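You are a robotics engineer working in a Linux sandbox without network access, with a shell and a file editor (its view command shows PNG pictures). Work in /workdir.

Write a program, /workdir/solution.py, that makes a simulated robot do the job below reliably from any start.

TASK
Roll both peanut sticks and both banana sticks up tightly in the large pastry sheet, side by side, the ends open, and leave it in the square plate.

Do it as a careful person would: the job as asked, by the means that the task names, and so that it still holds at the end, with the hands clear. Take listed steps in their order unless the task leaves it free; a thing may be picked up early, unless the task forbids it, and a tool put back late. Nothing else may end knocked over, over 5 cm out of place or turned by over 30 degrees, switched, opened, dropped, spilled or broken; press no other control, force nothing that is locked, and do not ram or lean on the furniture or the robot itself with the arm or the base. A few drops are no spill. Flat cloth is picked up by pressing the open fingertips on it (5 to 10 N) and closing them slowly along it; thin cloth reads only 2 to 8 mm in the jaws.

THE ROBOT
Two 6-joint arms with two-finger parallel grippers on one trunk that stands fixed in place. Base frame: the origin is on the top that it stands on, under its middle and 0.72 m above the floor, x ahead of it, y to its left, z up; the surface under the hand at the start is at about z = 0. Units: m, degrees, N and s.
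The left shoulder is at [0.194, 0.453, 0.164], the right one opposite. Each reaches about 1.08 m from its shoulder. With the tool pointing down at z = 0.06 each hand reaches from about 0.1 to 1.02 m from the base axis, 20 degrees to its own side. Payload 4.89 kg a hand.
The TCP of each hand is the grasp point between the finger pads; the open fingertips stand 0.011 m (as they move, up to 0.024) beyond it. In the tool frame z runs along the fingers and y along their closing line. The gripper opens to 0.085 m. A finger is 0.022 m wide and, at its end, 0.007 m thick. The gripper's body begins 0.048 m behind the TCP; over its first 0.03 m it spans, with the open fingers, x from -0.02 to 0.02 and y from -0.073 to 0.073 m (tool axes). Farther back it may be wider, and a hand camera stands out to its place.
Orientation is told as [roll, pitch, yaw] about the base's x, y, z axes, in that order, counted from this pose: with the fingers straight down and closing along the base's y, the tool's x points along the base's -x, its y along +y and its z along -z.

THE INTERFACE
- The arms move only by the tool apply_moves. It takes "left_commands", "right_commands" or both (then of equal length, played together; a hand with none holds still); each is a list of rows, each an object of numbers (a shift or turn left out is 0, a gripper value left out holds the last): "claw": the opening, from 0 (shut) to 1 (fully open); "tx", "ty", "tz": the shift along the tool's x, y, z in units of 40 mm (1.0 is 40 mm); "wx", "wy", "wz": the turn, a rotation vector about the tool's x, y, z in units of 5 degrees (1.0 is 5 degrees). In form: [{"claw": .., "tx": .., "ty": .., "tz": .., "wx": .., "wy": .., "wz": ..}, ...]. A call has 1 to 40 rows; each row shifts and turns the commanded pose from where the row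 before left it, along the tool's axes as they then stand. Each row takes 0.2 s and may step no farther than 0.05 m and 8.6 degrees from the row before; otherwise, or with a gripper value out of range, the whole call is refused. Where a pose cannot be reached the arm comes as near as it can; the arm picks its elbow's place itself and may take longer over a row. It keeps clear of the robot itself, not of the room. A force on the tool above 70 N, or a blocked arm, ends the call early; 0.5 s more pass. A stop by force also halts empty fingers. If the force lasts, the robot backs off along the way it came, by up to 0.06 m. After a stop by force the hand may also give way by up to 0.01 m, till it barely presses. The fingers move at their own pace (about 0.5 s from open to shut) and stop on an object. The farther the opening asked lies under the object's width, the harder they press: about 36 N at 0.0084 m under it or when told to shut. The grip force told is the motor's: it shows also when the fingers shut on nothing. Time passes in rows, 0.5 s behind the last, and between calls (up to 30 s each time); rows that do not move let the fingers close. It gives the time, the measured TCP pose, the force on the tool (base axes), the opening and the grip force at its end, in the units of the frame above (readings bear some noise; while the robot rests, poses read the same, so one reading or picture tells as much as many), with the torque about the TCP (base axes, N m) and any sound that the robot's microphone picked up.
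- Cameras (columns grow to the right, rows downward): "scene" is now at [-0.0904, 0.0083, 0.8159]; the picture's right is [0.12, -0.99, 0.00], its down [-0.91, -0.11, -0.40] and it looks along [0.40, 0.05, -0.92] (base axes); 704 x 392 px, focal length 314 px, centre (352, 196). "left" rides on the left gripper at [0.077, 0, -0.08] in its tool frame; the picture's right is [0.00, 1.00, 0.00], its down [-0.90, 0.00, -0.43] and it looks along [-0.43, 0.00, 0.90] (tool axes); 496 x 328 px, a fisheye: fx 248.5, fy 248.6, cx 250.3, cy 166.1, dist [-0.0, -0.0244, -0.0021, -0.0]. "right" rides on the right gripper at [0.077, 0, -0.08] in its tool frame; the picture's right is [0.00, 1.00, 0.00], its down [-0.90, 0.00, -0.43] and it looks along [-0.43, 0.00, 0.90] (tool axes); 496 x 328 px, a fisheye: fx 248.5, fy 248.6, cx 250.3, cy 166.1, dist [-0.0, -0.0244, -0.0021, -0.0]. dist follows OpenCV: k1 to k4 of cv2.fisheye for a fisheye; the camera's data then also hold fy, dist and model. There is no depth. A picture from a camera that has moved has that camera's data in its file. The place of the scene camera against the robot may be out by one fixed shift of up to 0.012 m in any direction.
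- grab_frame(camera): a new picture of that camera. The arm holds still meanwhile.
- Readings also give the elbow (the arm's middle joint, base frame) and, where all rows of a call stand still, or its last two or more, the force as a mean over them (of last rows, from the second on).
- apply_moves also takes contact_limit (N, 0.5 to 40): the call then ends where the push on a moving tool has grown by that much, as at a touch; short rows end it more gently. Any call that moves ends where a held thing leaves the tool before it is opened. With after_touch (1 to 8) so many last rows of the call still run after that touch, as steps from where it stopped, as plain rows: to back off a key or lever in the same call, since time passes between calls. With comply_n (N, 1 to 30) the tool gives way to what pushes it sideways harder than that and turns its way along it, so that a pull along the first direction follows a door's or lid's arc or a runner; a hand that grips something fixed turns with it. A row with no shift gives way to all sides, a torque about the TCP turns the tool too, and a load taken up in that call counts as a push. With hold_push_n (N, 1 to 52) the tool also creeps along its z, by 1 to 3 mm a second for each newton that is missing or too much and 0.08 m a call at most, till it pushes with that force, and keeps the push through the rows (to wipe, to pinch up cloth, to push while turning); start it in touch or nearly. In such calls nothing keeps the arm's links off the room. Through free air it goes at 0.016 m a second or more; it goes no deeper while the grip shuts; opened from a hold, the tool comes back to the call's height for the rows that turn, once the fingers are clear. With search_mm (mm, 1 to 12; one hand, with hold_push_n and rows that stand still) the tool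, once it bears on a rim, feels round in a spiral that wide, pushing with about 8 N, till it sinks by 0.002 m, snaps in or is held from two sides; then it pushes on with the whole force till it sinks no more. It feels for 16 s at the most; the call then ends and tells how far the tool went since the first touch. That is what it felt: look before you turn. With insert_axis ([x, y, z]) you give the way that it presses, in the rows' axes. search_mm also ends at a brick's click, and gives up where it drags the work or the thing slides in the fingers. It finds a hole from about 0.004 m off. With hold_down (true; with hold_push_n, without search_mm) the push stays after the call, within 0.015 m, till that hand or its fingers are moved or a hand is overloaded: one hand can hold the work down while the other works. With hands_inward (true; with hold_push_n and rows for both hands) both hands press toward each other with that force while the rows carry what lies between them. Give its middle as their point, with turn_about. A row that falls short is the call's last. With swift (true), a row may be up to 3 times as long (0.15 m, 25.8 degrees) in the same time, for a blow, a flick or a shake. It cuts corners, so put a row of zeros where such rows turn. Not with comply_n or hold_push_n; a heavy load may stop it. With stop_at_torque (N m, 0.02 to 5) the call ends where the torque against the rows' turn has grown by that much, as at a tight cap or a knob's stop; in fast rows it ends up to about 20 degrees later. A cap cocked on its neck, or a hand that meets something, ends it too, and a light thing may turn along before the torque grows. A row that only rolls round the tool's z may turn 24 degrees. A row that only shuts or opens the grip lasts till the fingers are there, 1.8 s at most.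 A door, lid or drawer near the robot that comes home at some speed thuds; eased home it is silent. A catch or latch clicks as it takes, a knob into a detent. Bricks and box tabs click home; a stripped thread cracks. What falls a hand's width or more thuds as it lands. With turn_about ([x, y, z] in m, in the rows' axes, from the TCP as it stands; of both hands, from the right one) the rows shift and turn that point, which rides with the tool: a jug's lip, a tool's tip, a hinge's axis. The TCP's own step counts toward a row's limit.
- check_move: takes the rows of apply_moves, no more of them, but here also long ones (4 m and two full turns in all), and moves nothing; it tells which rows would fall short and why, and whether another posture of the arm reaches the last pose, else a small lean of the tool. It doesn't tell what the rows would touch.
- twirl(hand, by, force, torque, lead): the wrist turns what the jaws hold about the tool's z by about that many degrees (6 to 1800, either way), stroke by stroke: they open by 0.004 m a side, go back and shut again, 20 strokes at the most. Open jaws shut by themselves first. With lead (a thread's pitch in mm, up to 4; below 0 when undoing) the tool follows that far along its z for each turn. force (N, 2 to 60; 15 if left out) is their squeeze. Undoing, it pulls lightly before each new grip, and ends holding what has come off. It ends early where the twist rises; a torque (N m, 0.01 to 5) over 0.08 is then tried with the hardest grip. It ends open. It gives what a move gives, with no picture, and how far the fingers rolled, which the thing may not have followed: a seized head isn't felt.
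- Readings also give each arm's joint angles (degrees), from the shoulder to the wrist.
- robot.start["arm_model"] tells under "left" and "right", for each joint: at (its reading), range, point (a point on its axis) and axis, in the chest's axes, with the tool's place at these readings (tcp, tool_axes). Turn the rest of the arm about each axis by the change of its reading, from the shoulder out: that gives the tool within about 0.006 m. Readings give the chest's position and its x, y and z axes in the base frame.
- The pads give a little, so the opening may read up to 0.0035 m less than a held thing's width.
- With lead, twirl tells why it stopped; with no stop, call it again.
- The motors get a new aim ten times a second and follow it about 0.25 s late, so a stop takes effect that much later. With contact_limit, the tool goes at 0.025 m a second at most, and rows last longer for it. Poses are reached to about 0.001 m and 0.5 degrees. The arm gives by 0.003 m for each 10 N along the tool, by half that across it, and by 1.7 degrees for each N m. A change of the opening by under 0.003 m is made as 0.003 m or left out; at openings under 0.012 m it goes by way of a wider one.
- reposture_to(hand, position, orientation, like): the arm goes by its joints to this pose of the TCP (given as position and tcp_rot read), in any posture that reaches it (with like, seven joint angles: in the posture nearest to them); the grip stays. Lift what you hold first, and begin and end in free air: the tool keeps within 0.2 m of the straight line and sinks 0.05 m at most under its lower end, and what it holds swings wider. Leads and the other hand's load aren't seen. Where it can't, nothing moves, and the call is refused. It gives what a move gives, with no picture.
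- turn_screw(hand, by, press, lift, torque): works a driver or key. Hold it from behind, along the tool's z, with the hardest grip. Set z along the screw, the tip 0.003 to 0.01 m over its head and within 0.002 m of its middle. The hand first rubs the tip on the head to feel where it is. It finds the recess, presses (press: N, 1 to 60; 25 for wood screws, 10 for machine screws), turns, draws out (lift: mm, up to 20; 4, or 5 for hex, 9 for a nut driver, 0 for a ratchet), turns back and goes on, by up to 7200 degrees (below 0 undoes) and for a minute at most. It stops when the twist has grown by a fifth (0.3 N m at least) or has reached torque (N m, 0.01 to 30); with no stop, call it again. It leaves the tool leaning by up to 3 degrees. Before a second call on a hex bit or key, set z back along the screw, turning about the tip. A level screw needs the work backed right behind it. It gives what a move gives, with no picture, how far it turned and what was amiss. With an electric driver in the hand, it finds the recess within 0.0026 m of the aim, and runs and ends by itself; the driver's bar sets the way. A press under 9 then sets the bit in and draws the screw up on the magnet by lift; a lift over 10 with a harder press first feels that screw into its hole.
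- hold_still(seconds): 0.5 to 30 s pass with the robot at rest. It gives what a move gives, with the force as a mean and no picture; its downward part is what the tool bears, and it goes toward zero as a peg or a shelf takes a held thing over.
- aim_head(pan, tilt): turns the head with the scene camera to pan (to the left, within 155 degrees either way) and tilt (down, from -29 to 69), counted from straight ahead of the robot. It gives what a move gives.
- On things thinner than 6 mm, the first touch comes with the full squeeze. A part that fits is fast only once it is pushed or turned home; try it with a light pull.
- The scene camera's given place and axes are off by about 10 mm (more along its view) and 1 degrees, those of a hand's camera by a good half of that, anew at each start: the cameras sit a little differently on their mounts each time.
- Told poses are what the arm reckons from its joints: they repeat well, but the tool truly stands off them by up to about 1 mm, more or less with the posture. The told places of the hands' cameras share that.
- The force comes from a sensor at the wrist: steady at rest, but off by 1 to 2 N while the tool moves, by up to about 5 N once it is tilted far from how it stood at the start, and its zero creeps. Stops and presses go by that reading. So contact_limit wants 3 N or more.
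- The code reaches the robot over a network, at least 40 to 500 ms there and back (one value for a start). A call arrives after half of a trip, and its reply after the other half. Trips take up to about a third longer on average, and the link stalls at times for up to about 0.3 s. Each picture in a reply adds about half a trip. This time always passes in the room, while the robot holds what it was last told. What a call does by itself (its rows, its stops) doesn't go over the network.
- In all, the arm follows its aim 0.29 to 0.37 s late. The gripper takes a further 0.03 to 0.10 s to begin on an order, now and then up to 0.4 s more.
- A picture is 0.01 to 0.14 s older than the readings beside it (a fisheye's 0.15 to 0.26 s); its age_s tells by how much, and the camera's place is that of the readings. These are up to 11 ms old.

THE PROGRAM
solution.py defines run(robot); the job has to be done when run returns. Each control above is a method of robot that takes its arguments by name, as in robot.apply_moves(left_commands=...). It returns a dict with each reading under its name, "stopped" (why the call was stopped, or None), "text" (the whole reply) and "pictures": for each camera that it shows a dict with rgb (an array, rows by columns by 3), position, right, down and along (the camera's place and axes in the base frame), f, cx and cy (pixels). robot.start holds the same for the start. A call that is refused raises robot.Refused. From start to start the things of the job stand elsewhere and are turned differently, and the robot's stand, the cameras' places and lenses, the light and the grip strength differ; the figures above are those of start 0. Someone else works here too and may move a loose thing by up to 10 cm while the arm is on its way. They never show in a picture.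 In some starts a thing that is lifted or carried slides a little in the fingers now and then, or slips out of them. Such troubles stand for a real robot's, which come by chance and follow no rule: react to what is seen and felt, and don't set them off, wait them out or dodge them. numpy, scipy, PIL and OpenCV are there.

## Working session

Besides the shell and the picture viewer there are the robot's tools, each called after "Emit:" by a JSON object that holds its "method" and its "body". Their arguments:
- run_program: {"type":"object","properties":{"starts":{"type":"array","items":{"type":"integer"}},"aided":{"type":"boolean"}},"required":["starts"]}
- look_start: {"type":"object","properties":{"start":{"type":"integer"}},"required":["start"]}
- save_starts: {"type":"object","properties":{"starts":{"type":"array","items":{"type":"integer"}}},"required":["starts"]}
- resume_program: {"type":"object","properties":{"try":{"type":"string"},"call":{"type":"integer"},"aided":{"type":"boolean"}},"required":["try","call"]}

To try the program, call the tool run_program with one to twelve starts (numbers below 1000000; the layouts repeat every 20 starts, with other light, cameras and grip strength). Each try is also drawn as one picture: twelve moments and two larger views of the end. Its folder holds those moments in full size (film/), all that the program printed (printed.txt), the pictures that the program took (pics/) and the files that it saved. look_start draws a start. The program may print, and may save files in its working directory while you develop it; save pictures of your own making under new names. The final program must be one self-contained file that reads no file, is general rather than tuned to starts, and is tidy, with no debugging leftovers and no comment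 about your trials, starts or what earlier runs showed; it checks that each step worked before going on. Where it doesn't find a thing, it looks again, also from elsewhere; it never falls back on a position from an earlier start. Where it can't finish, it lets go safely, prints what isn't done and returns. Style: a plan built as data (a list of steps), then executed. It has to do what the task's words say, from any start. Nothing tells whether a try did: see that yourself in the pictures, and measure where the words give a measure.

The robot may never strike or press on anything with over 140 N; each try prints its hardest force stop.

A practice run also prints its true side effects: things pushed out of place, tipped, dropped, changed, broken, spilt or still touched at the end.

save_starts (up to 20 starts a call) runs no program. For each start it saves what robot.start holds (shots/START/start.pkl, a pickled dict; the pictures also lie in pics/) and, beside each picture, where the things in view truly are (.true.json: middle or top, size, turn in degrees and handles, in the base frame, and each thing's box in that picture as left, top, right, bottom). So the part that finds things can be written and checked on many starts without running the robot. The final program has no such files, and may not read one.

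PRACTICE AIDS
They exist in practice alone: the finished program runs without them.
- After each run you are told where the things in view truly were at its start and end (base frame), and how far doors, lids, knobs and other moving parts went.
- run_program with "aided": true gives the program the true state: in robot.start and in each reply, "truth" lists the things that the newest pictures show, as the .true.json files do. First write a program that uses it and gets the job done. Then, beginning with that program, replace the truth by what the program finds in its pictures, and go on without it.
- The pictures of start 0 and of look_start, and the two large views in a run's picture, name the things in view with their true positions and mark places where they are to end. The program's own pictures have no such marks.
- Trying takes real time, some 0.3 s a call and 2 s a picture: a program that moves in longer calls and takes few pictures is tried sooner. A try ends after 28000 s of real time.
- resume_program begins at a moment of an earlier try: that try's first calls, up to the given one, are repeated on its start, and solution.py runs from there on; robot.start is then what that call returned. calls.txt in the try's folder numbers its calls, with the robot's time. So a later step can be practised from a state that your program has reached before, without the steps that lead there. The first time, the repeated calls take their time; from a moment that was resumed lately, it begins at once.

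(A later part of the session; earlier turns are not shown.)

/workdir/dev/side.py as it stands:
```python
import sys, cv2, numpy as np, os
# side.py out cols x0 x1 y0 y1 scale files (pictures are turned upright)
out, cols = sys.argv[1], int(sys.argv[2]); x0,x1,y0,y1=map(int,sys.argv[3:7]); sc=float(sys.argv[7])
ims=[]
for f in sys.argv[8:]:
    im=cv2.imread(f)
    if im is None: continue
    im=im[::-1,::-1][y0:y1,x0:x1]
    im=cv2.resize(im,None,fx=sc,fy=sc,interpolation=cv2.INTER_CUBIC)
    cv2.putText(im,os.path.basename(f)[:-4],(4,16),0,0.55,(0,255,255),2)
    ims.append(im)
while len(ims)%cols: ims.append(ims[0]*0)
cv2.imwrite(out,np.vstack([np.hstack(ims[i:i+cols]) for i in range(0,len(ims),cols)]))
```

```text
truly, at the end (base frame, m): plate top [0.488, -0.205, 0.004], turned 89.0 degrees; large pastry sheet middle [0.233, -0.03, 0.023], its own corners [[0.174, -0.053, 0.051], [0.295, -0.045, 0.03], [0.29, -0.062, 0.051], [0.175, -0.053, 0.029]], 37% lying open; square plate middle [0.488, -0.205, 0.018], turned 89.0 degrees; peanut roll middle [0.523, -0.169, 0.009], turned 122.0 degrees; peanut roll middle [0.53, -0.159, 0.009], turned 122.0 degrees; peanut roll middle [0.54, -0.152, 0.009], turned 122.0 degrees; peanut roll middle [0.548, -0.146, 0.011], turned 126.0 degrees; pastry wrapper middle [0.464, -0.006, 0.006], its own corners [[0.485, -0.015, 0.007], [0.466, 0.022, 0.004], [0.442, 0.002, 0.004], [0.461, -0.031, 0.019]], 100% lying open; pastry wrapper middle [0.469, -0.001, 0.006], its own corners [[0.476, -0.025, 0.014], [0.495, 0.001, 0.005], [0.464, 0.028, 0.004], [0.441, -0.005, 0.005]], 100% lying open; pastry wrapper middle [0.466, 0.003, 0.009], its own corners [[0.494, -0.014, 0.015], [0.487, 0.025, 0.008], [0.439, 0.019, 0.005],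 [0.443, -0.019, 0.01]], 100% lying open; pastry wrapper middle [0.475, -0.001, 0.008], its own corners [[0.499, -0.017, 0.019], [0.501, 0.021, 0.006], [0.445, 0.015, 0.005], [0.454, -0.022, 0.01]], 100% lying open; pastry wrapper middle [0.474, 0.001, 0.006], its own corners [[0.488, -0.021, 0.015], [0.501, 0.015, 0.005], [0.46, 0.026, 0.005], [0.448, -0.013, 0.006]], 100% lying open; wide bowl middle [0.462, 0.023, 0.041], turned 90.0 degrees; pastry wrapper middle [0.458, 0.011, 0.006], its own corners [[0.461, -0.017, 0.009], [0.485, 0.015, 0.006], [0.456, 0.039, 0.004], [0.43, 0.007, 0.004]], 100% lying open; pastry wrapper middle [0.462, 0.014, 0.01], its own corners [[0.491, 0.004, 0.012], [0.475, 0.04, 0.008], [0.436, 0.027, 0.006], [0.453, -0.016, 0.01]], 100% lying open; pastry wrapper middle [0.483, 0.01, 0.011], its own corners [[0.51, -0.009, 0.022], [0.496, 0.035, 0.009], [0.455, 0.027, 0.008], [0.466, -0.011, 0.01]], 100% lying open

start 19: the program ran to its end; ended at 132 s after 76 calls; force stops 0; side effects: none; picture: runs/028_start19/film.png
truly, at the start (base frame, m): plate top [0.48, -0.201, 0.004], turned 90.0 degrees; large pastry sheet middle [0.251, -0.006, 0.008], its own corners [[0.149, 0.051, 0.008], [0.156, -0.074, 0.008], [0.353, -0.064, 0.008], [0.347, 0.061, 0.008]], 100% lying open; peanut stick middle [0.243, 0.294, 0.012], turned 0.0 degrees; peanut stick middle [0.243, 0.253, 0.012], turned 0.0 degrees; banana stick middle [0.243, 0.212, 0.012], turned 0.0 degrees; banana stick middle [0.243, 0.171, 0.012], turned 0.0 degrees; wide bowl middle [0.462, 0.023, 0.041], turned 90.0 degrees; pastry wrapper middle [0.483, 0.01, 0.011], its own corners [[0.51, -0.009, 0.022], [0.496, 0.035, 0.009], [0.455, 0.027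, 0.008], [0.466, -0.011, 0.01]], 100% lying open; pastry wrapper middle [0.462, 0.014, 0.01], its own corners [[0.491, 0.004, 0.012], [0.475, 0.04, 0.008], [0.436, 0.027, 0.006], [0.453, -0.016, 0.01]], 100% lying open; pastry wrapper middle [0.469, 0.016, 0.01], its own corners [[0.505, 0.012, 0.014], [0.477, 0.047, 0.006], [0.435, 0.021, 0.006], [0.457, -0.016, 0.01]], 100% lying open; pastry wrapper middle [0.466, 0.003, 0.009], its own corners [[0.494, -0.014, 0.015], [0.487, 0.025, 0.008], [0.439, 0.019, 0.005], [0.443, -0.019, 0.01]], 100% lying open; pastry wrapper middle [0.48, 0.016, 0.009], its own corners [[0.514, -0.002, 0.023], [0.493, 0.041, 0.008], [0.448, 0.034, 0.006], [0.462, -0.008, 0.008]], 100% lying open; pastry wrapper middle [0.475, -0.001, 0.008], its own corners [[0.499, -0.017, 0.019], [0.501, 0.021, 0.006], [0.445, 0.015, 0.005], [0.454, -0.022, 0.01]], 100% lying open; pastry wrapper middle [0.484, 0.023, 0.008], its own corners [[0.517, 0.007, 0.022], [0.499, 0.046, 0.011], [0.452, 0.038, 0.006], [0.464, -0.001, 0.008]], 100% lying open; pastry wrapper middle [0.498, 0.038, 0.01], its own corners [[0.517, 0.018, 0.02], [0.508, 0.061, 0.027], [0.481, 0.057, 0.004], [0.481, 0.012, 0.004]], 93% lying open; pastry wrapper middle [0.481, 0.027, 0.007], its own corners [[0.516, 0.016, 0.02], [0.495, 0.056, 0.012], [0.445, 0.035, 0.005], [0.463, 0.0, 0.008]], 100% lying open
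truly, at the end (base frame, m): plate top [0.48, -0.201, 0.004], turned 90.0 degrees; large pastry sheet middle [0.254, -0.019, 0.014], its own corners [[0.197, -0.098, 0.008], [0.321, -0.082, 0.008], [0.313, -0.028, 0.027], [0.247, 0.017, 0.021]], 60% lying open; peanut stick middle [0.251, -0.011, 0.017], turned 7.0 degrees; peanut stick middle [0.255, -0.047, 0.017], turned 7.0 degrees; banana stick middle [0.257, -0.061, 0.033], turned 5.0 degrees; banana stick middle [0.255, -0.063, 0.017], turned 7.0 degrees; square plate middle [0.48, -0.201, 0.018], turned 90.0 degrees; peanut roll middle [0.514, -0.165, 0.009], turned 123.0 degrees; peanut roll middle [0.521, -0.154, 0.009], turned 123.0 degrees; peanut roll middle [0.53, -0.147, 0.009], turned 123.0 degrees; peanut roll middle [0.538, -0.141, 0.011], turned 126.0 degrees; pastry wrapper middle [0.466, 0.003, 0.009], its own corners [[0.494, -0.014, 0.015], [0.487, 0.025, 0.008], [0.439, 0.019, 0.005], [0.443, -0.019, 0.01]], 100% lying open; pastry wrapper middle [0.469, -0.001, 0.006], its own corners [[0.476, -0.025, 0.014], [0.495, 0.001, 0.005], [0.464, 0.028, 0.004], [0.441, -0.005, 0.005]], 100% lying open; pastry wrapper middle [0.475, -0.001, 0.008], its own corners [[0.499, -0.017, 0.019], [0.501, 0.021, 0.006], [0.445, 0.015, 0.005], [0.454, -0.022, 0.01]], 100% lying open; pastry wrapper middle [0.474, 0.001, 0.006], its own corners [[0.488, -0.021, 0.015], [0.501, 0.015, 0.005], [0.46, 0.026, 0.005], [0.448, -0.013, 0.006]], 100% lying open; wide bowl middle [0.462, 0.023, 0.041], turned 90.0 degrees
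```

```bash
cd /workdir; cat dev/log.sh; for s in 0 7; do echo == $s; cut -c1-330 runs/028_start$s/log.txt; done; echo; grep -E "\] (down|press|twist) " runs/026_start0/log.txt runs/026_start7/log.txt | head -8 | cut -c1-300
```

```text
#!/bin/bash
f="$1"/log.txt; [ -f $f ] || f="$1"/printed.txt
sed -E 's/ T=\[[^]]*\]//; s/ rows=[0-9]+//; s/ left//; s/; the commanded pose.*//; s/ real=[0-9.]+//; s/ err=\[[^]]*\]//' $f | cut -c1-${2:-210}
== 0
layout 0 c [0.18125 0.062   0.008  ] psi 6.945967620762811 a 72 V (-2, 22, 10, 4, 0)
[1]  left rows=16 t=5.6 real=4.2 p=[0.3793 0.2491 0.2601] err=[-0.7 -0.9  0.1] rot=[0.2, -0.1, 0.0] F=[-0.2, 0.1, -0.6] w=0.0851 gf=0.0 stop=None
[1]  right rows=16 t=5.6 real=4.2 p=[ 0.2802 -0.1897  0.3401] err=[0.2 0.3 0.1] rot=[0.0, -0.1, -19.9] F=[0.1, -0.6, 0.3] w=0.0851 gf=0.0 stop=None
CHECK park ok
[3] park right rows=15 t=9.4 real=3.7 p=[-0.1736 -0.2568  0.3401] err=[-0.1 -0.3  0.1] rot=[0.2, -0.2, -19.9] F=[0.1, -0.4, -0.2] T=[0.07, 0.02, -0.02] w=0.0851 gf=0.0 
[117.3, -33.5, 0.0, 114.1, 80.7, 90.3, 137.3] [0.1619, -0.6309, 0.519]
[4]  left rows=8 t=11.8 real=2.5 p=[0.1804 0.0619 0.1991] err=[-0.8 -0.1 -0.9] rot=[0.1, 0.0, 6.7] F=[0.1, 0.3, -0.1] T=[-0.05, 0.02, 0.0] w=0.0851 gf=0.1 
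[6]  left rows=8 t=14.2 real=2.6 p=[0.1806 0.0619 0.1994] err=[0.2 0.  0.3] rot=[-0.1, 0.0, -172.9] F=[-0.3, 0.0, -0.3] T=[-0.02, -0.06, -0.01] w=0.0851 gf=0.0 
[8]  left rows=6 t=16.3 real=1.8 p=[0.1819 0.0622 0.1505] err=[0.7 0.2 0.5] rot=[-0.1, 0.0, -85.8] F=[-0.1, -0.2, 0.0] T=[0.02, -0.01, -0.03] w=0.0851 gf=0.0 
[10] down left rows=6 t=18.3 real=4.4 p=[0.1907 0.0542 0.0296] err=[ 0.5 -0.8  0.3] rot=[-0.1, 0.0, -85.8] F=[-0.3, -0.2, 0.0] T=[0.04, -0.04, 0.01] w=0.0504 gf=0.1 
[11] press left rows=2 t=19.4 real=5.6 p=[0.1908 0.0543 0.0305] err=[0.1 0.1 0.9] rot=[-0.1, 0.0, -85.8] F=[-0.2, -0.1, -0.6] T=[0.01, -0.02, 0.0] w=0.0532 gf=0.1 stopped in row 2 (left hand): the force on the tool passed its limit at 100 N (the readings are from after the stop); the commanded pose is now the measured one
HALT press
== 7
layout 7 c [0.1835  0.04975 0.008  ] psi -5.796968619070013 a 72 V (-2, 22, 18, 5, 0)
[1]  left rows=13 t=5.5 real=3.5 p=[0.3797 0.25   0.2603] err=[-0.3  0.   0.3] rot=[0.2, 0.1, 0.0] F=[-0.1, 0.0, 0.7] w=0.0853 gf=0.1 stop=None
[1]  right rows=13 t=5.5 real=3.5 p=[ 0.2803 -0.1896  0.3393] err=[ 0.3  0.4 -0.7] rot=[-0.1, 0.0, -19.8] F=[0.5, 0.3, -0.2] w=0.0853 gf=0.0 stop=None
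CHECK park ok
[3] park right rows=15 t=9.8 real=3.8 p=[-0.1732 -0.2567  0.3395] err=[ 0.3 -0.2 -0.5] rot=[0.1, -0.1, -19.8] F=[0.4, 0.4, -0.5] T=[-0.05, 0.05, 0.02] w=0.0853 gf=0.1 
[117.1, -33.6, 0.0, 114.3, 80.7, 90.2, 136.9] [0.161, -0.6331, 0.5181]
[4]  left rows=8 t=12.6 real=2.6 p=[0.1837 0.0502 0.2001] err=[0.2 0.4 0.1] rot=[0.1, 0.1, -5.7] F=[0.2, 0.6, 0.3] T=[-0.06, 0.07, 0.0] w=0.0853 gf=0.1 
[6]  left rows=8 t=15.7 real=3.0 p=[0.184  0.0501 0.2   ] err=[0.5 0.3 0. ] rot=[-0.2, -0.2, 174.3] F=[0.1, 0.7, 0.2] T=[-0.1, 0.05, 0.01] w=0.0853 gf=0.1 
[8]  left rows=6 t=18.5 real=2.3 p=[0.1839 0.05   0.1504] err=[0.4 0.3 0.4] rot=[-0.1, 0.1, -98.7] F=[-0.1, -0.3, 1.0] T=[0.05, 0.01, 0.0] w=0.0853 gf=0.2 
[10] down left rows=6 t=21.2 real=5.6 p=[0.1912 0.041  0.0303] err=[0.5 0.  1. ] rot=[0.0, 0.0, -98.8] F=[0.4, -0.1, 1.0] T=[0.0, 0.05, 0.02] w=0.0505 gf=0.0 
[11] press left rows=2 t=22.6 real=1.3 p=[0.1913 0.0413 0.0284] err=[ 0.1  0.3 -1.9] rot=[-0.1, 0.0, -98.8] F=[0.1, -0.1, 0.7] T=[0.0, 0.04, 0.0] w=0.0505 gf=0.0 
[12] twist left rows=12 t=23.8 real=5.7 p=[0.1918 0.0411 0.0296] err=[ 0.5 -0.2  1.2] rot=[-0.2, 0.1, -98.6] F=[-0.4, -0.1, 0.4] T=[0.0, -0.03, -0.02] w=0.0505 gf=0.0 stopped in row 2 (left hand): the force on the tool passed its limit at 123 N (the readings are from after the stop); the commanded pose is now the measured one
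HALT twist

runs/026_start0/log.txt:[10] down left rows=6 t=18.3 real=7.0 p=[0.1901 0.0545 0.0302] err=[-0.1 -0.5  0.9] rot=[-0.1, 0.0, -85.8] F=[0.1, 0.1, 0.6] T=[0.01, -0.03, 0.01] w=0.0504 gf=0.7 
runs/026_start0/log.txt:[11] press left rows=2 t=19.4 real=11.3 p=[0.1903 0.0545 0.03  ] err=[ 0.2  0.  -0.2] rot=[0.0, -0.1, -85.8] F=[-1.2, 1.6, 8.7] T=[0.06, -0.04, 0.01] w=0.0508 gf=2.1 
runs/026_start0/log.txt:[12] twist left rows=12 t=22.5 real=45.6 p=[0.1907 0.0544 0.0301] err=[ 0.4 -0.1  0.1] rot=[0.0, -0.3, 9.1] F=[-0.6, 1.2, 5.9] T=[0.0, -0.05, -0.13] w=0.0504 gf=0.9 
runs/026_start0/log.txt:[66] down left rows=5 t=109.5 real=19.3 p=[ 0.42   -0.157   0.0311] err=[ 0.1  0.5 -0.1] rot=[-0.1, 0.0, -56.9] F=[-0.6, 0.2, -0.6] T=[-0.03, -0.08, 0.01] w=0.0347 gf=7.8 
runs/026_start7/log.txt:[10] down left rows=6 t=21.2 real=4.9 p=[0.1913 0.0411 0.0298] err=[0.6 0.1 0.5] rot=[-0.1, 0.0, -99.0] F=[0.1, 0.1, 0.9] T=[-0.03, 0.03, 0.02] w=0.0505 gf=0.0 
runs/026_start7/log.txt:[11] press left rows=2 t=22.6 real=6.8 p=[0.1914 0.0411 0.0294] err=[ 0.1  0.  -0.4] rot=[-0.1, 0.0, -99.0] F=[-0.4, 0.4, 3.1] T=[0.04, 0.05, -0.02] w=0.0505 gf=0.2 
runs/026_start7/log.txt:[12] twist left rows=12 t=25.9 real=41.5 p=[0.191  0.0409 0.0293] err=[-0.4 -0.2 -0.1] rot=[0.0, -0.2, -3.5] F=[0.3, 0.2, 6.4] T=[0.04, 0.03, -0.17] w=0.0508 gf=0.5 
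runs/026_start7/log.txt:[65] down left rows=5 t=133.6 real=26.3 p=[ 0.4196 -0.1578  0.0319] err=[-0.3 -0.3  0.7] rot=[0.2, -0.2, -56.8] F=[-0.2, 0.2, 0.9] T=[-0.02, -0.01, -0.01] w=0.0331 gf=1.1 
```

```bash
cd /workdir && for s in 4 10 12 13 14 15 16 17 18 19; do echo == $s; grep -E "NUDGE|pad at|\] (press|push|shut|scoop|grip|regrip|carry)|tail|HALT" runs/028_start$s/log.txt | tail -n +4 | sed -E 's/left rows.*F=(\[[^]]*\]).*w=/F=\1 w=/' | cut -c1-70 | tr '\n' ';'; echo; done
```

```text
== 4
[38] press F=[-0.1, 0.1, 1.8] w=0.0224 gf=0.1 ;[39] push F=[0.2, 0.3, 3.4] w=0.0224 gf=0.0 ;pad at 14.555937683880385 8.445715735447584;[43] shut F=[-0.1, -1.2, -0.6] w=0.0016 gf=38.3 ;NUDGE 0 (-2, 22, 14, 4, 0) 0.0016;tail end 185.37013110055045 stack 101.67355107250748;[51] scoop F=[0.5, -0.8, 3.1] w=0.0012 gf=38.4 ;[57] grip F=[-2.3, 1.8, 36.4] w=0.0328 gf=8.8 ;[58] carry F=[-0.3, 0.1, -0.2] w=0.0332 gf=0.1 stopped in row 5 (left ;
== 10
[36] press F=[0.3, -0.3, 0.9] w=0.0223 gf=0.0 ;[37] push F=[-0.4, 3.5, 4.1] w=0.0227 gf=0.1 ;pad at 10.025833898536277 7.742905284035758;[41] shut F=[-3.8, 1.9, -0.1] w=0.0 gf=17.6 ;NUDGE 0 (-2, 22, 10, 0, 1) 0.0;[45] press F=[0.2, -0.2, 1.5] w=0.022 gf=0.0 ;[46] push F=[-0.4, 3.4, 4.5] w=0.022 gf=0.3 ;pad at 15.310333538176593 7.747010065006128;[50] shut F=[-0.2, -0.6, 0.6] w=0.0 gf=18.0 ;NUDGE 1 (-2, 22, 14, 5, 0) 0.0;[54] press F=[-0.2, 0.4, 1.7] w=0.022 gf=0.1 ;[55] push F=[-0.9, 2.3, 3.4] w=0.022 gf=0.5 ;pad at 18.566618867135823 7.847047028942958;[59] shut F=[0.2, 0.1, 0.5] w=0.0 gf=18.1 ;NUDGE 2 (-2, 22, 18, 5, 0) 0.0;HALT no edge;
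== 12
[36] press F=[0.5, 0.1, 0.0] w=0.0224 gf=0.0 ;[37] push F=[-1.1, 1.3, 4.5] w=0.022 gf=0.0 ;pad at 14.624219447671042 7.842905284035765;[41] shut F=[-2.5, -1.7, -0.1] w=0.0007 gf=23.8 ;NUDGE 0 (-2, 22, 14, 0, 1) 0.0007;tail end 197.5380361206291 stack 111.01511407592056;[49] scoop F=[0.5, 0.0, -0.7] w=0.001 gf=23.7 ;[55] grip F=[-3.9, 6.6, 34.2] w=0.0403 gf=13.4 ;[56] carry F=[0.5, -0.6, -1.2] w=0.0325 gf=0.0 stopped in row 5 (left ;
== 13
[36] press F=[-0.5, 0.1, 0.7] w=0.0145 gf=0.1 ;[37] push F=[-2.2, 1.9, 3.9] w=0.0137 gf=0.1 ;pad at 14.556868066864315 8.103460204063891;[41] shut F=[-0.4, -0.1, -0.7] w=0.0 gf=29.2 ;NUDGE 0 (-2, 14, 14, 4, 0) 0.0;[45] press F=[-0.9, -0.1, 1.9] w=0.0221 gf=0.2 ;[46] push F=[-1.9, 3.4, 3.4] w=0.0225 gf=1.1 ;pad at 17.954215572719907 7.848563148487049;[50] shut F=[-0.9, 0.0, -0.8] w=0.0 gf=29.1 ;NUDGE 1 (-2, 22, 18, 5, 0) 0.0;[54] press F=[-1.3, 0.0, 0.9] w=0.0221 gf=0.0 ;[55] push F=[-0.9, 1.8, 2.1] w=0.0216 gf=0.0 ;pad at 23.075484492410155 8.044532322594662;[59] shut F=[0.0, -0.5, -0.6] w=0.0 gf=26.4 ;NUDGE 2 (-2, 22, 22, 5, 0) 0.0;HALT no edge;
== 14
[36] press F=[-0.6, 0.0, 0.3] w=0.0225 gf=0.1 ;[37] push F=[0.4, 0.5, -0.1] w=0.0225 gf=0.1 ;pad at 15.716113363600854 8.346185541040747;[41] shut F=[0.2, -2.1, 0.3] w=0.0017 gf=25.7 ;NUDGE 0 (-5, 22, 14, 4, 0) 0.0017;tail end 180.5 stack 100.75;[49] scoop F=[0.0, 0.4, 0.9] w=0.0 gf=20.4 ;[55] grip F=[0.3, 0.4, -1.0] w=0.0336 gf=1.2 ;[56] regrip 31.9 F=[0.3, 0.4, -1.3] w=0.0336 gf=3.7 ;[57] regrip 30.8 F=[0.2, -0.2, -0.6] w=0.0332 gf=6.8 ;[58] carry F=[0.0, -0.3, -0.8] w=0.0332 gf=6.6 ;
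== 15
[36] press F=[-0.2, 0.5, 6.1] w=0.0216 gf=0.2 ;[37] push F=[0.7, 2.4, 2.8] w=0.0221 gf=0.0 ;pad at 14.199997630122718 8.117775800253156;[41] shut F=[0.4, 0.3, 0.3] w=0.0 gf=30.8 ;NUDGE 0 (0, 22, 14, 4, 0) 0.0;[45] press F=[0.3, 0.3, 0.5] w=0.0221 gf=0.1 ;[46] push F=[1.0, 1.0, 3.2] w=0.0221 gf=0.0 ;pad at 18.34137494709077 7.744199609313742;[50] shut F=[0.5, -0.3, -0.2] w=0.0 gf=34.0 ;NUDGE 1 (-2, 22, 18, 5, 0) 0.0;[54] press F=[0.2, 0.7, 0.9] w=0.0221 gf=0.1 ;[55] push F=[1.8, 1.3, 2.3] w=0.0216 gf=0.1 ;pad at 23.61649519982771 8.04434748207073;[59] shut F=[0.4, -0.2, 0.1] w=0.0 gf=33.2 ;NUDGE 2 (-2, 22, 22, 5, 0) 0.0;HALT no edge;
== 16
[36] press F=[-0.6, 0.5, 2.0] w=0.0343 gf=0.0 ;[37] push F=[-0.3, 1.5, 4.4] w=0.0156 gf=0.0 ;pad at 13.65782867598707 8.923001767677784;[41] shut F=[-0.2, 0.1, 0.0] w=0.0 gf=33.3 ;NUDGE 0 (1, 34, 14, 4, 2) 0.0;[45] press F=[-0.4, 0.2, 0.9] w=0.0218 gf=0.0 ;[46] push F=[0.0, 0.4, 0.6] w=0.0218 gf=0.1 ;pad at 18.720407809964353 7.948674033257393;[50] shut F=[-0.4, -0.3, 0.2] w=0.0016 gf=41.6 ;NUDGE 1 (-2, 22, 18, 5, 0) 0.0016;tail end 185.81871700190834 stack 104.14503786580528;[58] scoop F=[-0.4, 1.3, 0.1] w=0.0012 gf=41.7 ;[64] grip F=[-2.3, -5.4, 27.0] w=0.0355 gf=8.3 ;[65] carry F=[-0.2, 0.1, -0.5] w=0.0328 gf=0.1 stopped in row 5 (left ;
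== 17
[36] press F=[0.0, -0.5, 0.1] w=0.0364 gf=0.1 ;[37] push F=[-0.4, 4.1, 4.0] w=0.0372 gf=2.0 ;pad at 15.841933801935198 7.782758098306381;[41] shut F=[-0.3, -2.0, 0.2] w=0.0016 gf=30.9 ;NUDGE 0 (-2, 36, 16, 4, 0) 0.0016;tail end 174.06549377871053 stack 96.78075790524643;[49] scoop F=[-1.6, 1.2, -0.2] w=0.0 gf=22.4 ;[55] grip F=[0.2, 2.4, 9.2] w=0.0369 gf=4.8 ;[56] regrip 32.6 F=[0.6, -0.4, 9.1] w=0.0356 gf=3.5 ;[57] regrip 31.5 F=[0.9, -1.6, 11.0] w=0.0341 gf=5.2 ;[58] regrip 30.8 F=[1.6, -0.9, 9.4] w=0.0341 gf=4.4 ;[59] carry F=[0.0, -0.3, 0.0] w=0.0304 gf=0.0 stopped in row 5 (left h;
== 18
[36] press F=[-0.3, 0.0, 1.0] w=0.0224 gf=0.1 ;[37] push F=[-0.8, 0.4, 1.3] w=0.0218 gf=0.1 ;pad at 24.085614305796906 8.048674033257395;[41] shut F=[-0.7, -0.3, -0.1] w=0.0019 gf=24.9 ;NUDGE 0 (-2, 22, 22, 6, 0) 0.0019;tail end 178.84548072570635 stack 99.72076262104935;[49] scoop F=[-2.7, 0.1, -0.8] w=0.0013 gf=25.0 ;[55] grip F=[-1.4, -6.8, 24.9] w=0.0365 gf=7.4 ;[56] carry F=[0.0, 0.1, 0.0] w=0.0323 gf=0.1 stopped in row 5 (left ha;
== 19
[36] press F=[0.1, 0.1, 2.6] w=0.0137 gf=0.1 ;[37] push F=[-2.2, 2.9, 4.2] w=0.0141 gf=1.4 ;pad at 18.378415884648888 7.697944462973558;[41] shut F=[-0.3, 0.1, -0.4] w=0.0 gf=17.9 ;NUDGE 0 (-4, 14, 18, 5, 0) 0.0;[45] press F=[0.2, 0.3, 2.0] w=0.0218 gf=0.6 ;[46] push F=[0.8, 1.7, 1.9] w=0.0215 gf=0.0 ;pad at 23.102777859293106 8.140575432123587;[50] shut F=[-0.1, -0.6, -0.3] w=0.0022 gf=24.9 ;NUDGE 1 (-2, 22, 22, 5, 0) 0.0022;tail end 175.971788675248 stack 99.08449009982296;[58] scoop F=[0.3, -1.5, 0.0] w=0.0 gf=19.9 ;[64] grip F=[2.0, 0.7, 7.2] w=0.0381 gf=1.5 ;[65] regrip 31.9 F=[-0.3, 0.6, 8.2] w=0.0363 gf=3.1 ;[66] regrip 30.6 F=[1.5, 1.1, 8.3] w=0.0355 gf=3.7 ;[67] regrip 29.6 F=[0.8, 0.3, 9.8] w=0.0344 gf=4.7 ;[68] carry F=[-0.2, -0.4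, 0.2] w=0.03 gf=0.0 ;
```

```bash
cd /workdir && grep -hE "\] (down|press|twist) " runs/02[468]_start*/log.txt | grep -E "^\[1[0-3]\]" | sed -E 's/\[[0-9]+\] ([a-z]+) left rows=[0-9]+ t=[0-9.]+ real=([0-9.]+) p=\[ *[^ ]+ +[^ ]+ +([^] ]+) *\].* F=\[[^,]*,[^,]*, ([^]]*)\].*/\1 \2s z\3 F\4/' | paste - - - | column -t | head -40; for s in 4 12 14 17 18; do echo == $s; dev/log.sh runs/028_start$s 150 | sed -n '/\] leave/,/\] to edge/p' | grep -E "^    " | sed -E "s/, -?[0-9.]+, [0-9]+\)/)/g"; done
```

```text
== 4
    sheet [[198, -63, 3], [198, 63, 7], [1, 60, 8], [0, -60, 8]] top 0.019 open 0.99
     [('p', 80, 1, 17), ('p', 96, 0, 17), ('b', 80, 1, 33), ('b', 97, 0, 33)]
    sheet [[197, -62, 5], [195, 64, 8], [-2, 55, 8], [0, -59, 8]] top 0.021 open 0.97
     [('p', 78, 1, 17), ('p', 94, 0, 17), ('b', 78, 2, 33), ('b', 94, 0, 33)]
    sheet [[187, -60, 8], [184, 65, 8], [117, 60, 40], [119, -58, 36]] top 0.04 open 0.65
     [('p', 75, 2, 18), ('p', 100, 0, 17), ('b', 87, 1, 28), ('b', 146, 0, 17)]
== 12
    sheet [[198, -63, 7], [198, 63, 6], [1, 60, 8], [1, -58, 8]] top 0.02 open 0.99
     [('p', 80, 1, 17), ('p', 96, 0, 17), ('b', 80, 1, 33), ('b', 96, 1, 33)]
    sheet [[198, -63, 7], [198, 63, 6], [14, 56, 40], [1, -56, 8]] top 0.04 open 0.96
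     [('p', 80, 1, 17), ('p', 96, 0, 17), ('b', 80, 1, 33), ('b', 96, 1, 33)]
    sheet [[198, -62, 7], [197, 63, 6], [121, 60, 45], [122, -56, 50]] top 0.05 open 0.67
     [('p', 87, 1, 18), ('p', 105, 0, 18), ('b', 96, 1, 32), ('b', 158, 1, 17)]
== 14
    sheet [[198, -62, 6], [199, 62, 6], [1, 60, 8], [1, -59, 8]] top 0.02 open 0.99
     [('p', 78, 1, 17), ('p', 94, -1, 17), ('b', 78, 1, 33), ('b', 94, -1, 33)]
    sheet [[193, -62, 8], [193, 62, 8], [-3, 56, 8], [-4, -57, 8]] top 0.024 open 0.96
     [('p', 72, 1, 17), ('p', 88, -1, 17), ('b', 72, 1, 33), ('b', 89, -1, 33)]
    sheet [[180, -62, 8], [181, 62, 8], [116, 62, 38], [120, -59, 36]] top 0.043 open 0.61
     [('p', 77, 1, 18), ('p', 98, 1, 17), ('b', 89, 1, 32), ('b', 139, 1, 17)]
== 17
    sheet [[198, -63, 5], [198, 63, 6], [0, 60, 8], [1, -59, 8]] top 0.02 open 0.99
     [('p', 81, 0, 17), ('p', 97, -1, 17), ('b', 81, -1, 33), ('b', 97, -1, 33)]
    sheet [[187, -63, 8], [187, 62, 8], [-8, 53, 8], [-8, -53, 8]] top 0.023 open 0.94
     [('p', 70, 0, 17), ('p', 86, -1, 17), ('b', 70, -1, 33), ('b', 86, -1, 33)]
    sheet [[174, -64, 8], [174, 61, 8], [116, 56, 48], [124, -55, 36]] top 0.048 open 0.59
     [('p', 73, -1, 17), ('p', 95, -1, 17), ('b', 83, -2, 32), ('b', 138, 1, 17)]
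== 18
    sheet [[198, -63, 3], [198, 63, 5], [3, 55, 9], [2, -56, 8]] top 0.022 open 0.96
     [('p', 79, -1, 17), ('p', 96, 0, 17), ('b', 79, -2, 33), ('b', 96, -1, 33)]
    sheet [[198, -63, 3], [198, 63, 5], [3, 55, 8], [5, -55, 12]] top 0.025 open 0.95
     [('p', 79, -1, 17), ('p', 96, 0, 17), ('b', 79, -2, 33), ('b', 96, -1, 33)]
    sheet [[178, -64, 8], [180, 60, 8], [126, 57, 35], [123, -59, 37]] top 0.041 open 0.6
     [('p', 80, -1, 18), ('p', 103, 0, 17), ('b', 91, -2, 31), ('b', 125, -3, 17)]bash: column: command not found
```

```bash
cd /workdir && mkdir -p /tmp/v && rm -f /tmp/v/*; for s in 4 10 12 13 14 15 16 17 18 19; do for k in n0a n0c; do cp runs/028_start$s/$k.png /tmp/v/${s}_$k.png; done; done; cd /tmp/v; python3 /workdir/dev/side.py /tmp/a.png 6 150 390 70 300 1.15 4_n0a.png 4_n0c.png 10_n0a.png 10_n0c.png 12_n0a.png 12_n0c.png 13_n0a.png 13_n0c.png 14_n0a.png 14_n0c.png 15_n0a.png 15_n0c.png 16_n0a.png 16_n0c.png 17_n0a.png 17_n0c.png 18_n0a.png 18_n0c.png 19_n0a.png 19_n0c.png
```

```text
(no output)
```

View /tmp/a.png

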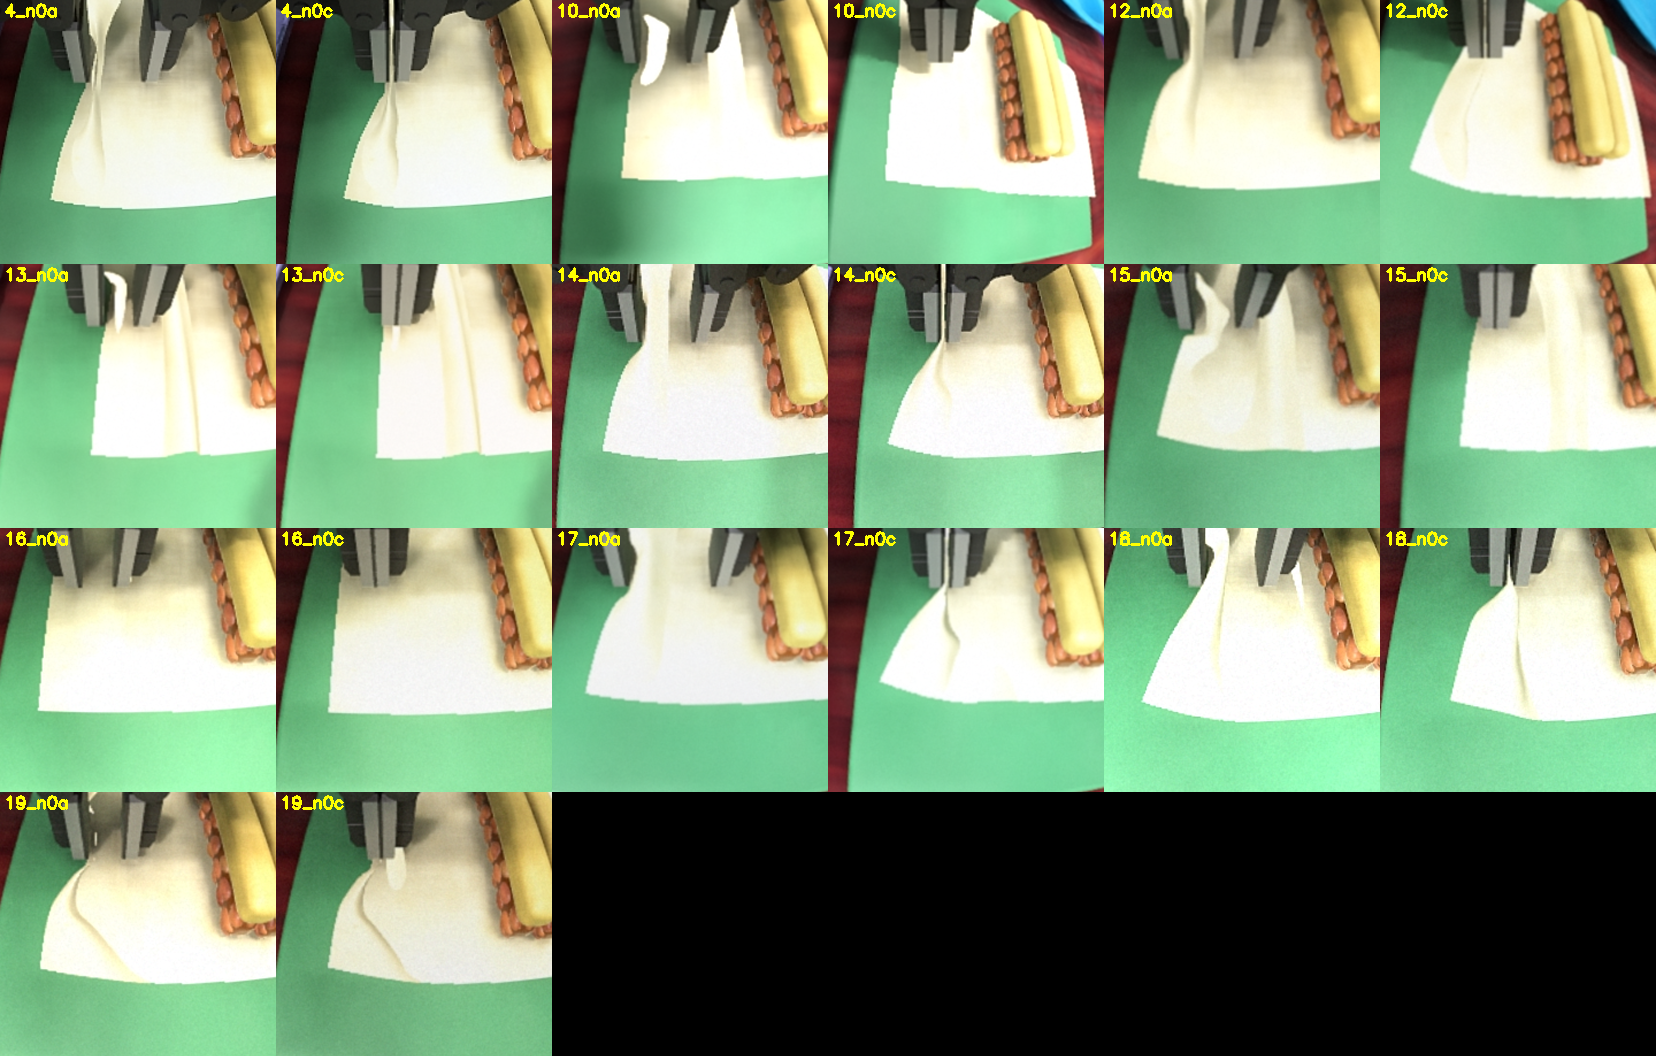

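```bash
cd /workdir && grep -hE "\] (down|press|twist) " runs/02[468]_start*/log.txt | grep -E "^\[1[0-3]\]" | sed -E 's/\[[0-9]+\] ([a-z]+) left rows=[0-9]+ t=[0-9.]+ real=([0-9.]+) p=\[ *[^ ]+ +[^ ]+ +([^] ]+) *\].* F=\[[^,]*,[^,]*, ([^]]*)\].*/\1 \2s z\3 F\4/' | tr '\n' ' ' | sed 's/down/\ndown/g'; rm -f /tmp/v/*; for s in 4 12 14 17 18; do for k in v_foldA v_foldB; do cp runs/028_start$s/$k.png /tmp/v/${s}_$k.png; done; done; cd /tmp/v; python3 /workdir/dev/side.py /tmp/a.png 5 150 350 90 270 1.5 *A.png *B.png
```

```text
down 7.0s z0.0302 F0.6 press 11.3s z0.03 F8.7 twist 45.6s z0.0301 F5.9 
down 8.0s z0.03 F3.6 press 12.8s z0.0299 F6.5 twist 45.3s z0.0299 F5.8 
down 10.6s z0.0297 F0.3 press 12.2s z0.0296 F5.6 twist 38.5s z0.0297 F5.1 
down 8.0s z0.0298 F3.0 press 13.6s z0.0298 F5.8 twist 41.5s z0.0298 F5.9 
down 7.8s z0.0302 F2.3 press 11.1s z0.0301 F5.9 twist 38.7s z0.0301 F6.3 
down 6.6s z0.0299 F2.0 press 11.2s z0.0299 F6.2 twist 37.7s z0.0298 F6.3 
down 8.6s z0.0301 F4.0 press 16.5s z0.03 F6.8 twist 44.2s z0.03 F5.2 
down 7.7s z0.0301 F2.9 press 13.1s z0.03 F6.1 twist 44.4s z0.0301 F5.6 
down 7.4s z0.0304 F0.8 press 12.2s z0.0302 F5.2 twist 38.5s z0.0301 F5.9 
down 7.2s z0.03 F2.3 press 12.6s z0.0299 F6.5 twist 39.5s z0.0299 F5.1 
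down 7.0s z0.03 F0.8 press 13.1s z0.0297 F9.0 twist 43.9s z0.0299 F5.6 
down 4.9s z0.0298 F0.9 press 6.8s z0.0294 F3.1 twist 41.5s z0.0293 F6.4 
down 4.4s z0.0296 F0.0 press 5.6s z0.0305 F-0.6 
down 7.2s z0.03 F5.4 press 11.4s z0.0299 F7.0 twist 39.9s z0.0299 F6.7 
down 9.0s z0.0297 F0.3 press 11.6s z0.0296 F5.6 twist 36.9s z0.0297 F5.4 
down 5.9s z0.0299 F0.5 press 9.3s z0.0297 F7.3 twist 40.0s z0.0298 F7.3 
down 6.5s z0.0301 F4.0 press 11.5s z0.0301 F5.9 twist 33.5s z0.03 F5.9 
down 6.8s z0.0299 F2.5 press 10.3s z0.0299 F6.6 twist 40.3s z0.0298 F6.1 
down 5.6s z0.03 F2.8 press 9.6s z0.0299 F6.5 twist 34.5s z0.0299 F5.1 
down 7.1s z0.0301 F5.2 press 11.7s z0.0301 F6.5 twist 40.5s z0.0301 F5.3 
down 5.2s z0.0303 F1.2 press 8.2s z0.0301 F5.6 twist 32.3s z0.0301 F5.7 
down 5.1s z0.0299 F0.9 press 8.3s z0.0297 F5.0 twist 30.9s z0.03 F5.0 
down 5.8s z0.0302 F0.3 press 7.9s z0.0297 F9.1 twist 44.3s z0.0299 F5.7 
down 5.6s z0.0303 F1.0 press 1.3s z0.0284 F0.7 twist 5.7s z0.0296 F0.4 
```

View /tmp/a.png

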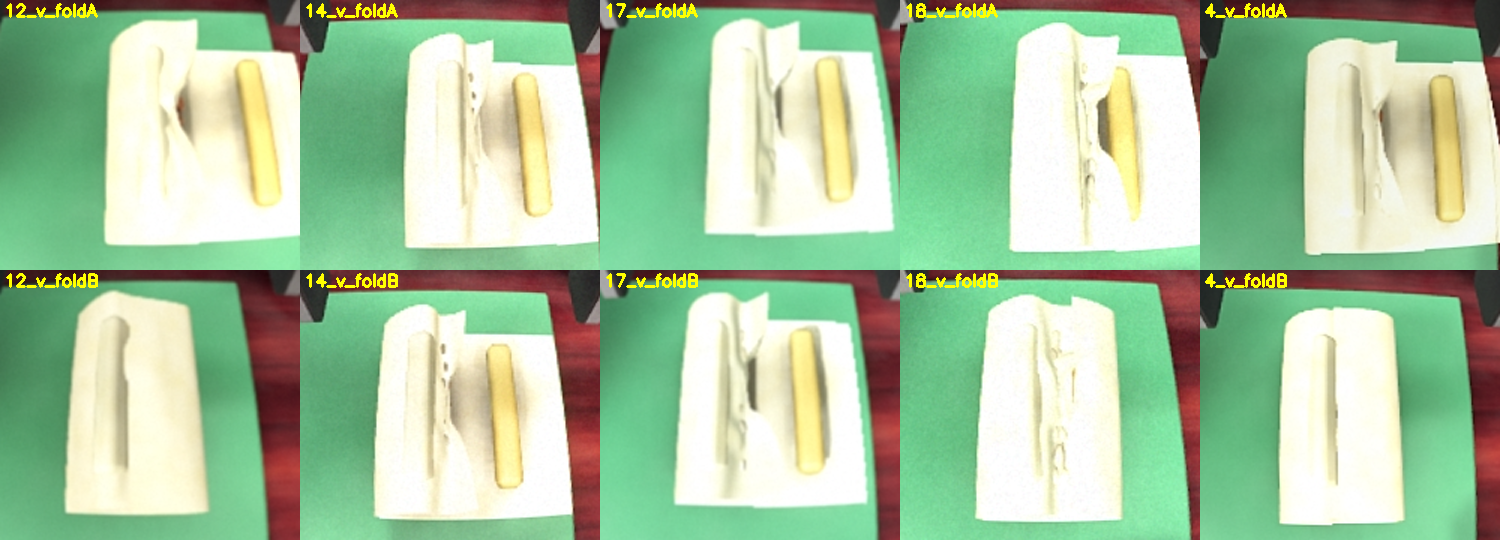

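```bash
cd /workdir/dev && ls -la *.py | awk '{print $5,$8,$9}' | tr '\n' ';'; echo; for f in e*.py g1.py g2.py; do echo "$f: $(grep -oE "f?'[a-zA-Z][a-zA-Z0-9 {}_.:]*'(, [a-z_]+=[^)]*)?\)$" $f | sed -E "s/f?'([^']*)'.*/\1/" | awk '!s[$0]++' | tr '\n' ',' | cut -c1-230)"; done; ls ../*.md ../dev/*.md 2>/dev/null
```

```text
979 01:15 brief.py;910 00:30 cam.py;1733 20:54 e1.py;2264 21:44 e10.py;798 21:48 e11.py;820 21:54 e12.py;1513 22:00 e13.py;931 22:06 e14.py;558 22:12 e15.py;1156 22:17 e16.py;1575 22:21 e17.py;1209 22:29 e18.py;1417 22:59 e19.py;2087 21:01 e2.py;1269 23:04 e20.py;1663 00:13 e21.py;2327 01:18 e22.py;1906 21:06 e3.py;2361 21:09 e4.py;956 21:13 e5.py;924 21:18 e6.py;1774 21:24 e7.py;1159 21:27 e8.py;1005 21:33 e9.py;1403 00:30 endview.py;7482 23:18 g1.py;8055 23:35 g2.py;8688 00:33 g3.py;9722 01:28 g4.py;7967 00:33 lib.py;620 20:59 sheet.py;610 21:12 side.py;902 22:00 stk.py;
e1.py: a0,a1,a2,a3,a4,
e10.py: over,gather,carry,place,down,press,twist,up,obs,observer,s0,over A,r2,
e11.py: near,down,press,half,r1,shut,r2,lift,r3,
e12.py: arc,over,r2,open,r3,sweep,up,r5,
e13.py: down,press,twist,up,over A,r2,obs,observer,s0,
e14.py: over,near,down,r0,in,up,up2,r3,shut,r4,
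e15.py: open,down,in,up,
e16.py: over,down,square,leave,scoop,arc,r3,r4,
e17.py: open,iron,turn,grip,half turn,push,release,r6,
e18.py: push,up,observer,down,r1,scoop,r3,shut,r4,
e19.py: turn,grip,lift,lay,release,r6,
e2.py: over,p{k}a,gather,grip,lift,carry,place,scene,
e20.py: leave,scoop,arc,over,r2,open,straddle,grip,lift,r6,
e21.py: away,left,down,press,drag,up,
e22.py: left,down,press,push,rise,shut,reset,gather,up,scoop,
e3.py: h60,h120,hm70,h0,h0d,
e4.py: over,p{k}a,gather,carry,place,over edge,touch,s1,pinch,lift,release,
e5.py: press,pinch,lift,over,release,
e6.py: press,half,r1,shut,r2,lift,over,release,r5,
e7.py: drag,press,half,r1,shut,r2,lift,over,release,r5,
e8.py: board,board slide,sheet,sheet slide,sheet slide hard,tilt slide 2,
e9.py: down,press,drag side,twist,close 10,open 15,
endview.py: 
g1.py: to edge,scoop,arc,open,v_scene0,v_cal1,v_cal2,down,press,twist,up,over,gather,carry,v_carry{k},place,square,leave,v_foldA,grip,lift,lay,release,v_foldB,away,v_plate,s50,
g2.py: to edge,scoop,arc,open,v_scene0,v_cal1,v_cal2,down,press,twist,up,over,gather,carry,v_carry{k},place,square,leave,grip,lift,lay,release,away,v_plate,
```

```bash
cd /workdir/dev && cat e17.py e18.py e11.py e12.py; grep -l "half turn" ../runs/*/solution.py
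```

```text
def run(robot):
    b = Bot(robot)
    P = Plane([0.2505, -0.116], 90, cam=90)
    def look(n):
        b.pic('right', 's' + n); sheet_info(b, P)
    b.go('left', [P.at(93, 49.5, 35, 7, 1, n=1), P.at(93, 49.5, 35, 14, 1, n=1), P.at(83, 57, 20, 28, -1, n=2), P.at(84, 54, 0, 40, -1, n=3)], 'open')
    look('0')
    b.go('left', [P.at(88, 44.5, 0, 40, -1, n=2), P.at(106, 44.5, 0, 40, -1, n=4), P.at(104, 52, 0, 40, -1, n=1)], 'iron')
    look('1')
    Q = Plane([0.2505, -0.116], 90, cam=-90)
    b.go('left', [P.at(83, 70, 0, 46, n=2), dict(R=rpy(0, 0, -90), deg=23), dict(Q.at(83, 70, 0, 46), deg=23)], 'turn')
    look('2')
    b.go('left', [Q.at(83, 45, 0, 46, n=2), Q.at(83, 12, 0, 46, step=0.01), Q.at(84.5, 12, 0, 38, n=2), Q.at(84.5, 12, 0, 33, n=3)], 'grip')
    look('3')
    # turn about the middle of what is left flat
    o = np.array([0.25, 0.001, 0.0125])
    way = []
    t0 = Q.P(0.0845, 0.0125)
    for k in np.linspace(0, 1, 24)[1:]:
        ang = -180 * k
        off = rot(UP, ang) @ np.array([0, -1, 0]) * (np.linalg.norm((t0 - o)[:2]) * (1 - k) + 0.045 * k)
        way.append(tip(o + off, rpy(0, 0, ang), 0.033, n=1))
    b.go('left', way, 'half turn')
    look('4')
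    b.go('left', [tip([0.25, -0.116 + 0.1135, 0.0125], rpy(0, 0, -180), 0.033, step=0.008)], 'push')
    look('5')
    b.go('left', [tip([0.25, -0.116 + 0.1135, 0.012], rpy(0, 0, -180), 0.033, n=1), tip([0.25, -0.116 + 0.1135, 0.012], rpy(0, 0, -180), 0.042, n=2), tip([0.25, -0.116 + 0.1135, 0.08], rpy(0, 0, -180), 0.042, step=0.015)], 'release')
    look('6'); b.pic('left', 'r6')
def run(robot):
    b = Bot(robot)
    P = Plane([0.2505, -0.116], 90, cam=90)
    def look(n):
        b.pic('right', 's' + n); sheet_info(b, P)
    b.go('left', [P.at(83, 54, 0, 46, n=2), P.at(83, 12, 0, 46, step=0.012), P.at(85.5, 12, 0, 38, n=2), P.at(85.5 + 27, 12, 0, 38, step=0.005)], 'push')
    look('0')
    b.go('left', [P.at(111, 12, 0, 42, n=1), P.at(111, 60, 0, 42, step=0.016)], 'up')
    b.go('right', observer(b, 'right', [0.25, 0.045], 215, dist=0.16)[1:], 'observer')
    b.pic('left', 'r0'); sheet_info(b, P)
    C = np.array(things(b.seen, 'sheet')[0]['own_corners'])
    eB = C[2:].mean(0)
    Q = Plane(eB, -90, cam=-90)
    w = 40
    b.go('left', [Q.at(-3, 40, -10, w, -1), Q.at(-3, 12, -10, w, -1, step=0.015), Q.at(-3, 4.5, -10, w, -1, n=2)], 'down')
    look('1'); b.pic('left', 'r1')
    b.go('left', [Q.at(2.3, 4.5, -10, w, -1, n=2), Q.at(3, 8.5, -11, w, -1, n=1), Q.at(4.5, 12.5, -12, w, -1, n=1)], 'scoop')
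    look('2')
    b.go('left', [Q.at(7, 16, -13, w, -1, n=1), Q.at(10.5, 19, -14, w, -1, n=1)], 'scoop')
    look('3'); b.pic('left', 'r3')
    b.go('left', [Q.at(11, 19.5, -14, x, -1, n=1) for x in (32, 24, 17, 11, 5, 0, 0)], 'shut')
    look('4'); b.pic('left', 'r4')
def run(robot):
    b = Bot(robot)
    P = Plane([0.2425, -0.0975], 85.07)
    def look(n):
        b.pic('left', 's' + n); sheet_info(b, P)
    th = -1.5; w = 28; h = 26.5
    b.go('right', [P.at(h, 14, th, w, 1)], 'near')
    b.go('right', [P.at(h, 7, th, w, 1, step=0.004)], 'down')
    b.go('right', [dict(n=2)], 'press', hold_push_n=8)
    p, R = b.cmd['right']
    b.go('right', [dict(p=p + P.u * (w - x) / 2e3, w=x / 1e3, n=1) for x in (25, 22, 19, 16)], 'half', hold_push_n=8)
    look('1'); b.pic('right', 'r1')
    p, R = b.cmd['right']
    b.go('right', [dict(p=p + P.u * (16 - x) / 2e3, w=x / 1e3, n=1) for x in (12, 8, 4, 0)], 'shut', hold_push_n=8)
    look('2'); b.pic('right', 'r2')
    b.go('right', [P.at(h + 2, 16, 0, 0, step=0.005)], 'lift')
    look('3'); b.pic('right', 'r3')
def run(robot):
    b = Bot(robot)
    P = Plane([0.2425, -0.0975], 85.07)
    def look(n):
        b.pic('left', 's' + n); sheet_info(b, P)
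    a = 68; r = 41
    way = [P.at(a - r * np.cos(np.radians(t)), 9 + r * np.sin(np.radians(t)), t / 6, 0, n=1) for t in (22, 34, 46, 58, 70, 80, 90)]
    b.go('right', way, 'arc')
    look('1')
    b.go('right', [P.at(73, 49, 22, 0, n=1), P.at(77, 47.5, 28, 0, n=1)], 'over')
    look('2'); b.pic('right', 'r2')
    b.go('right', [P.at(77, 47.5 + k, 28, x, 1, n=1) for k, x in ((0, 6), (0, 12), (0, 18))], 'open')
    look('3'); b.pic('right', 'r3')
    b.go('right', [P.at(66, 50, 10, 30, -1, n=3), P.at(72, 45, 0, 36, -1, n=2), P.at(104, 44, 0, 36, -1, n=6)], 'sweep')
    look('4')
    b.go('right', [P.at(104, 90, 0, 60, -1, n=3)], 'up')
    look('5'); b.pic('right', 'r5')
../runs/018_start3/solution.py
```

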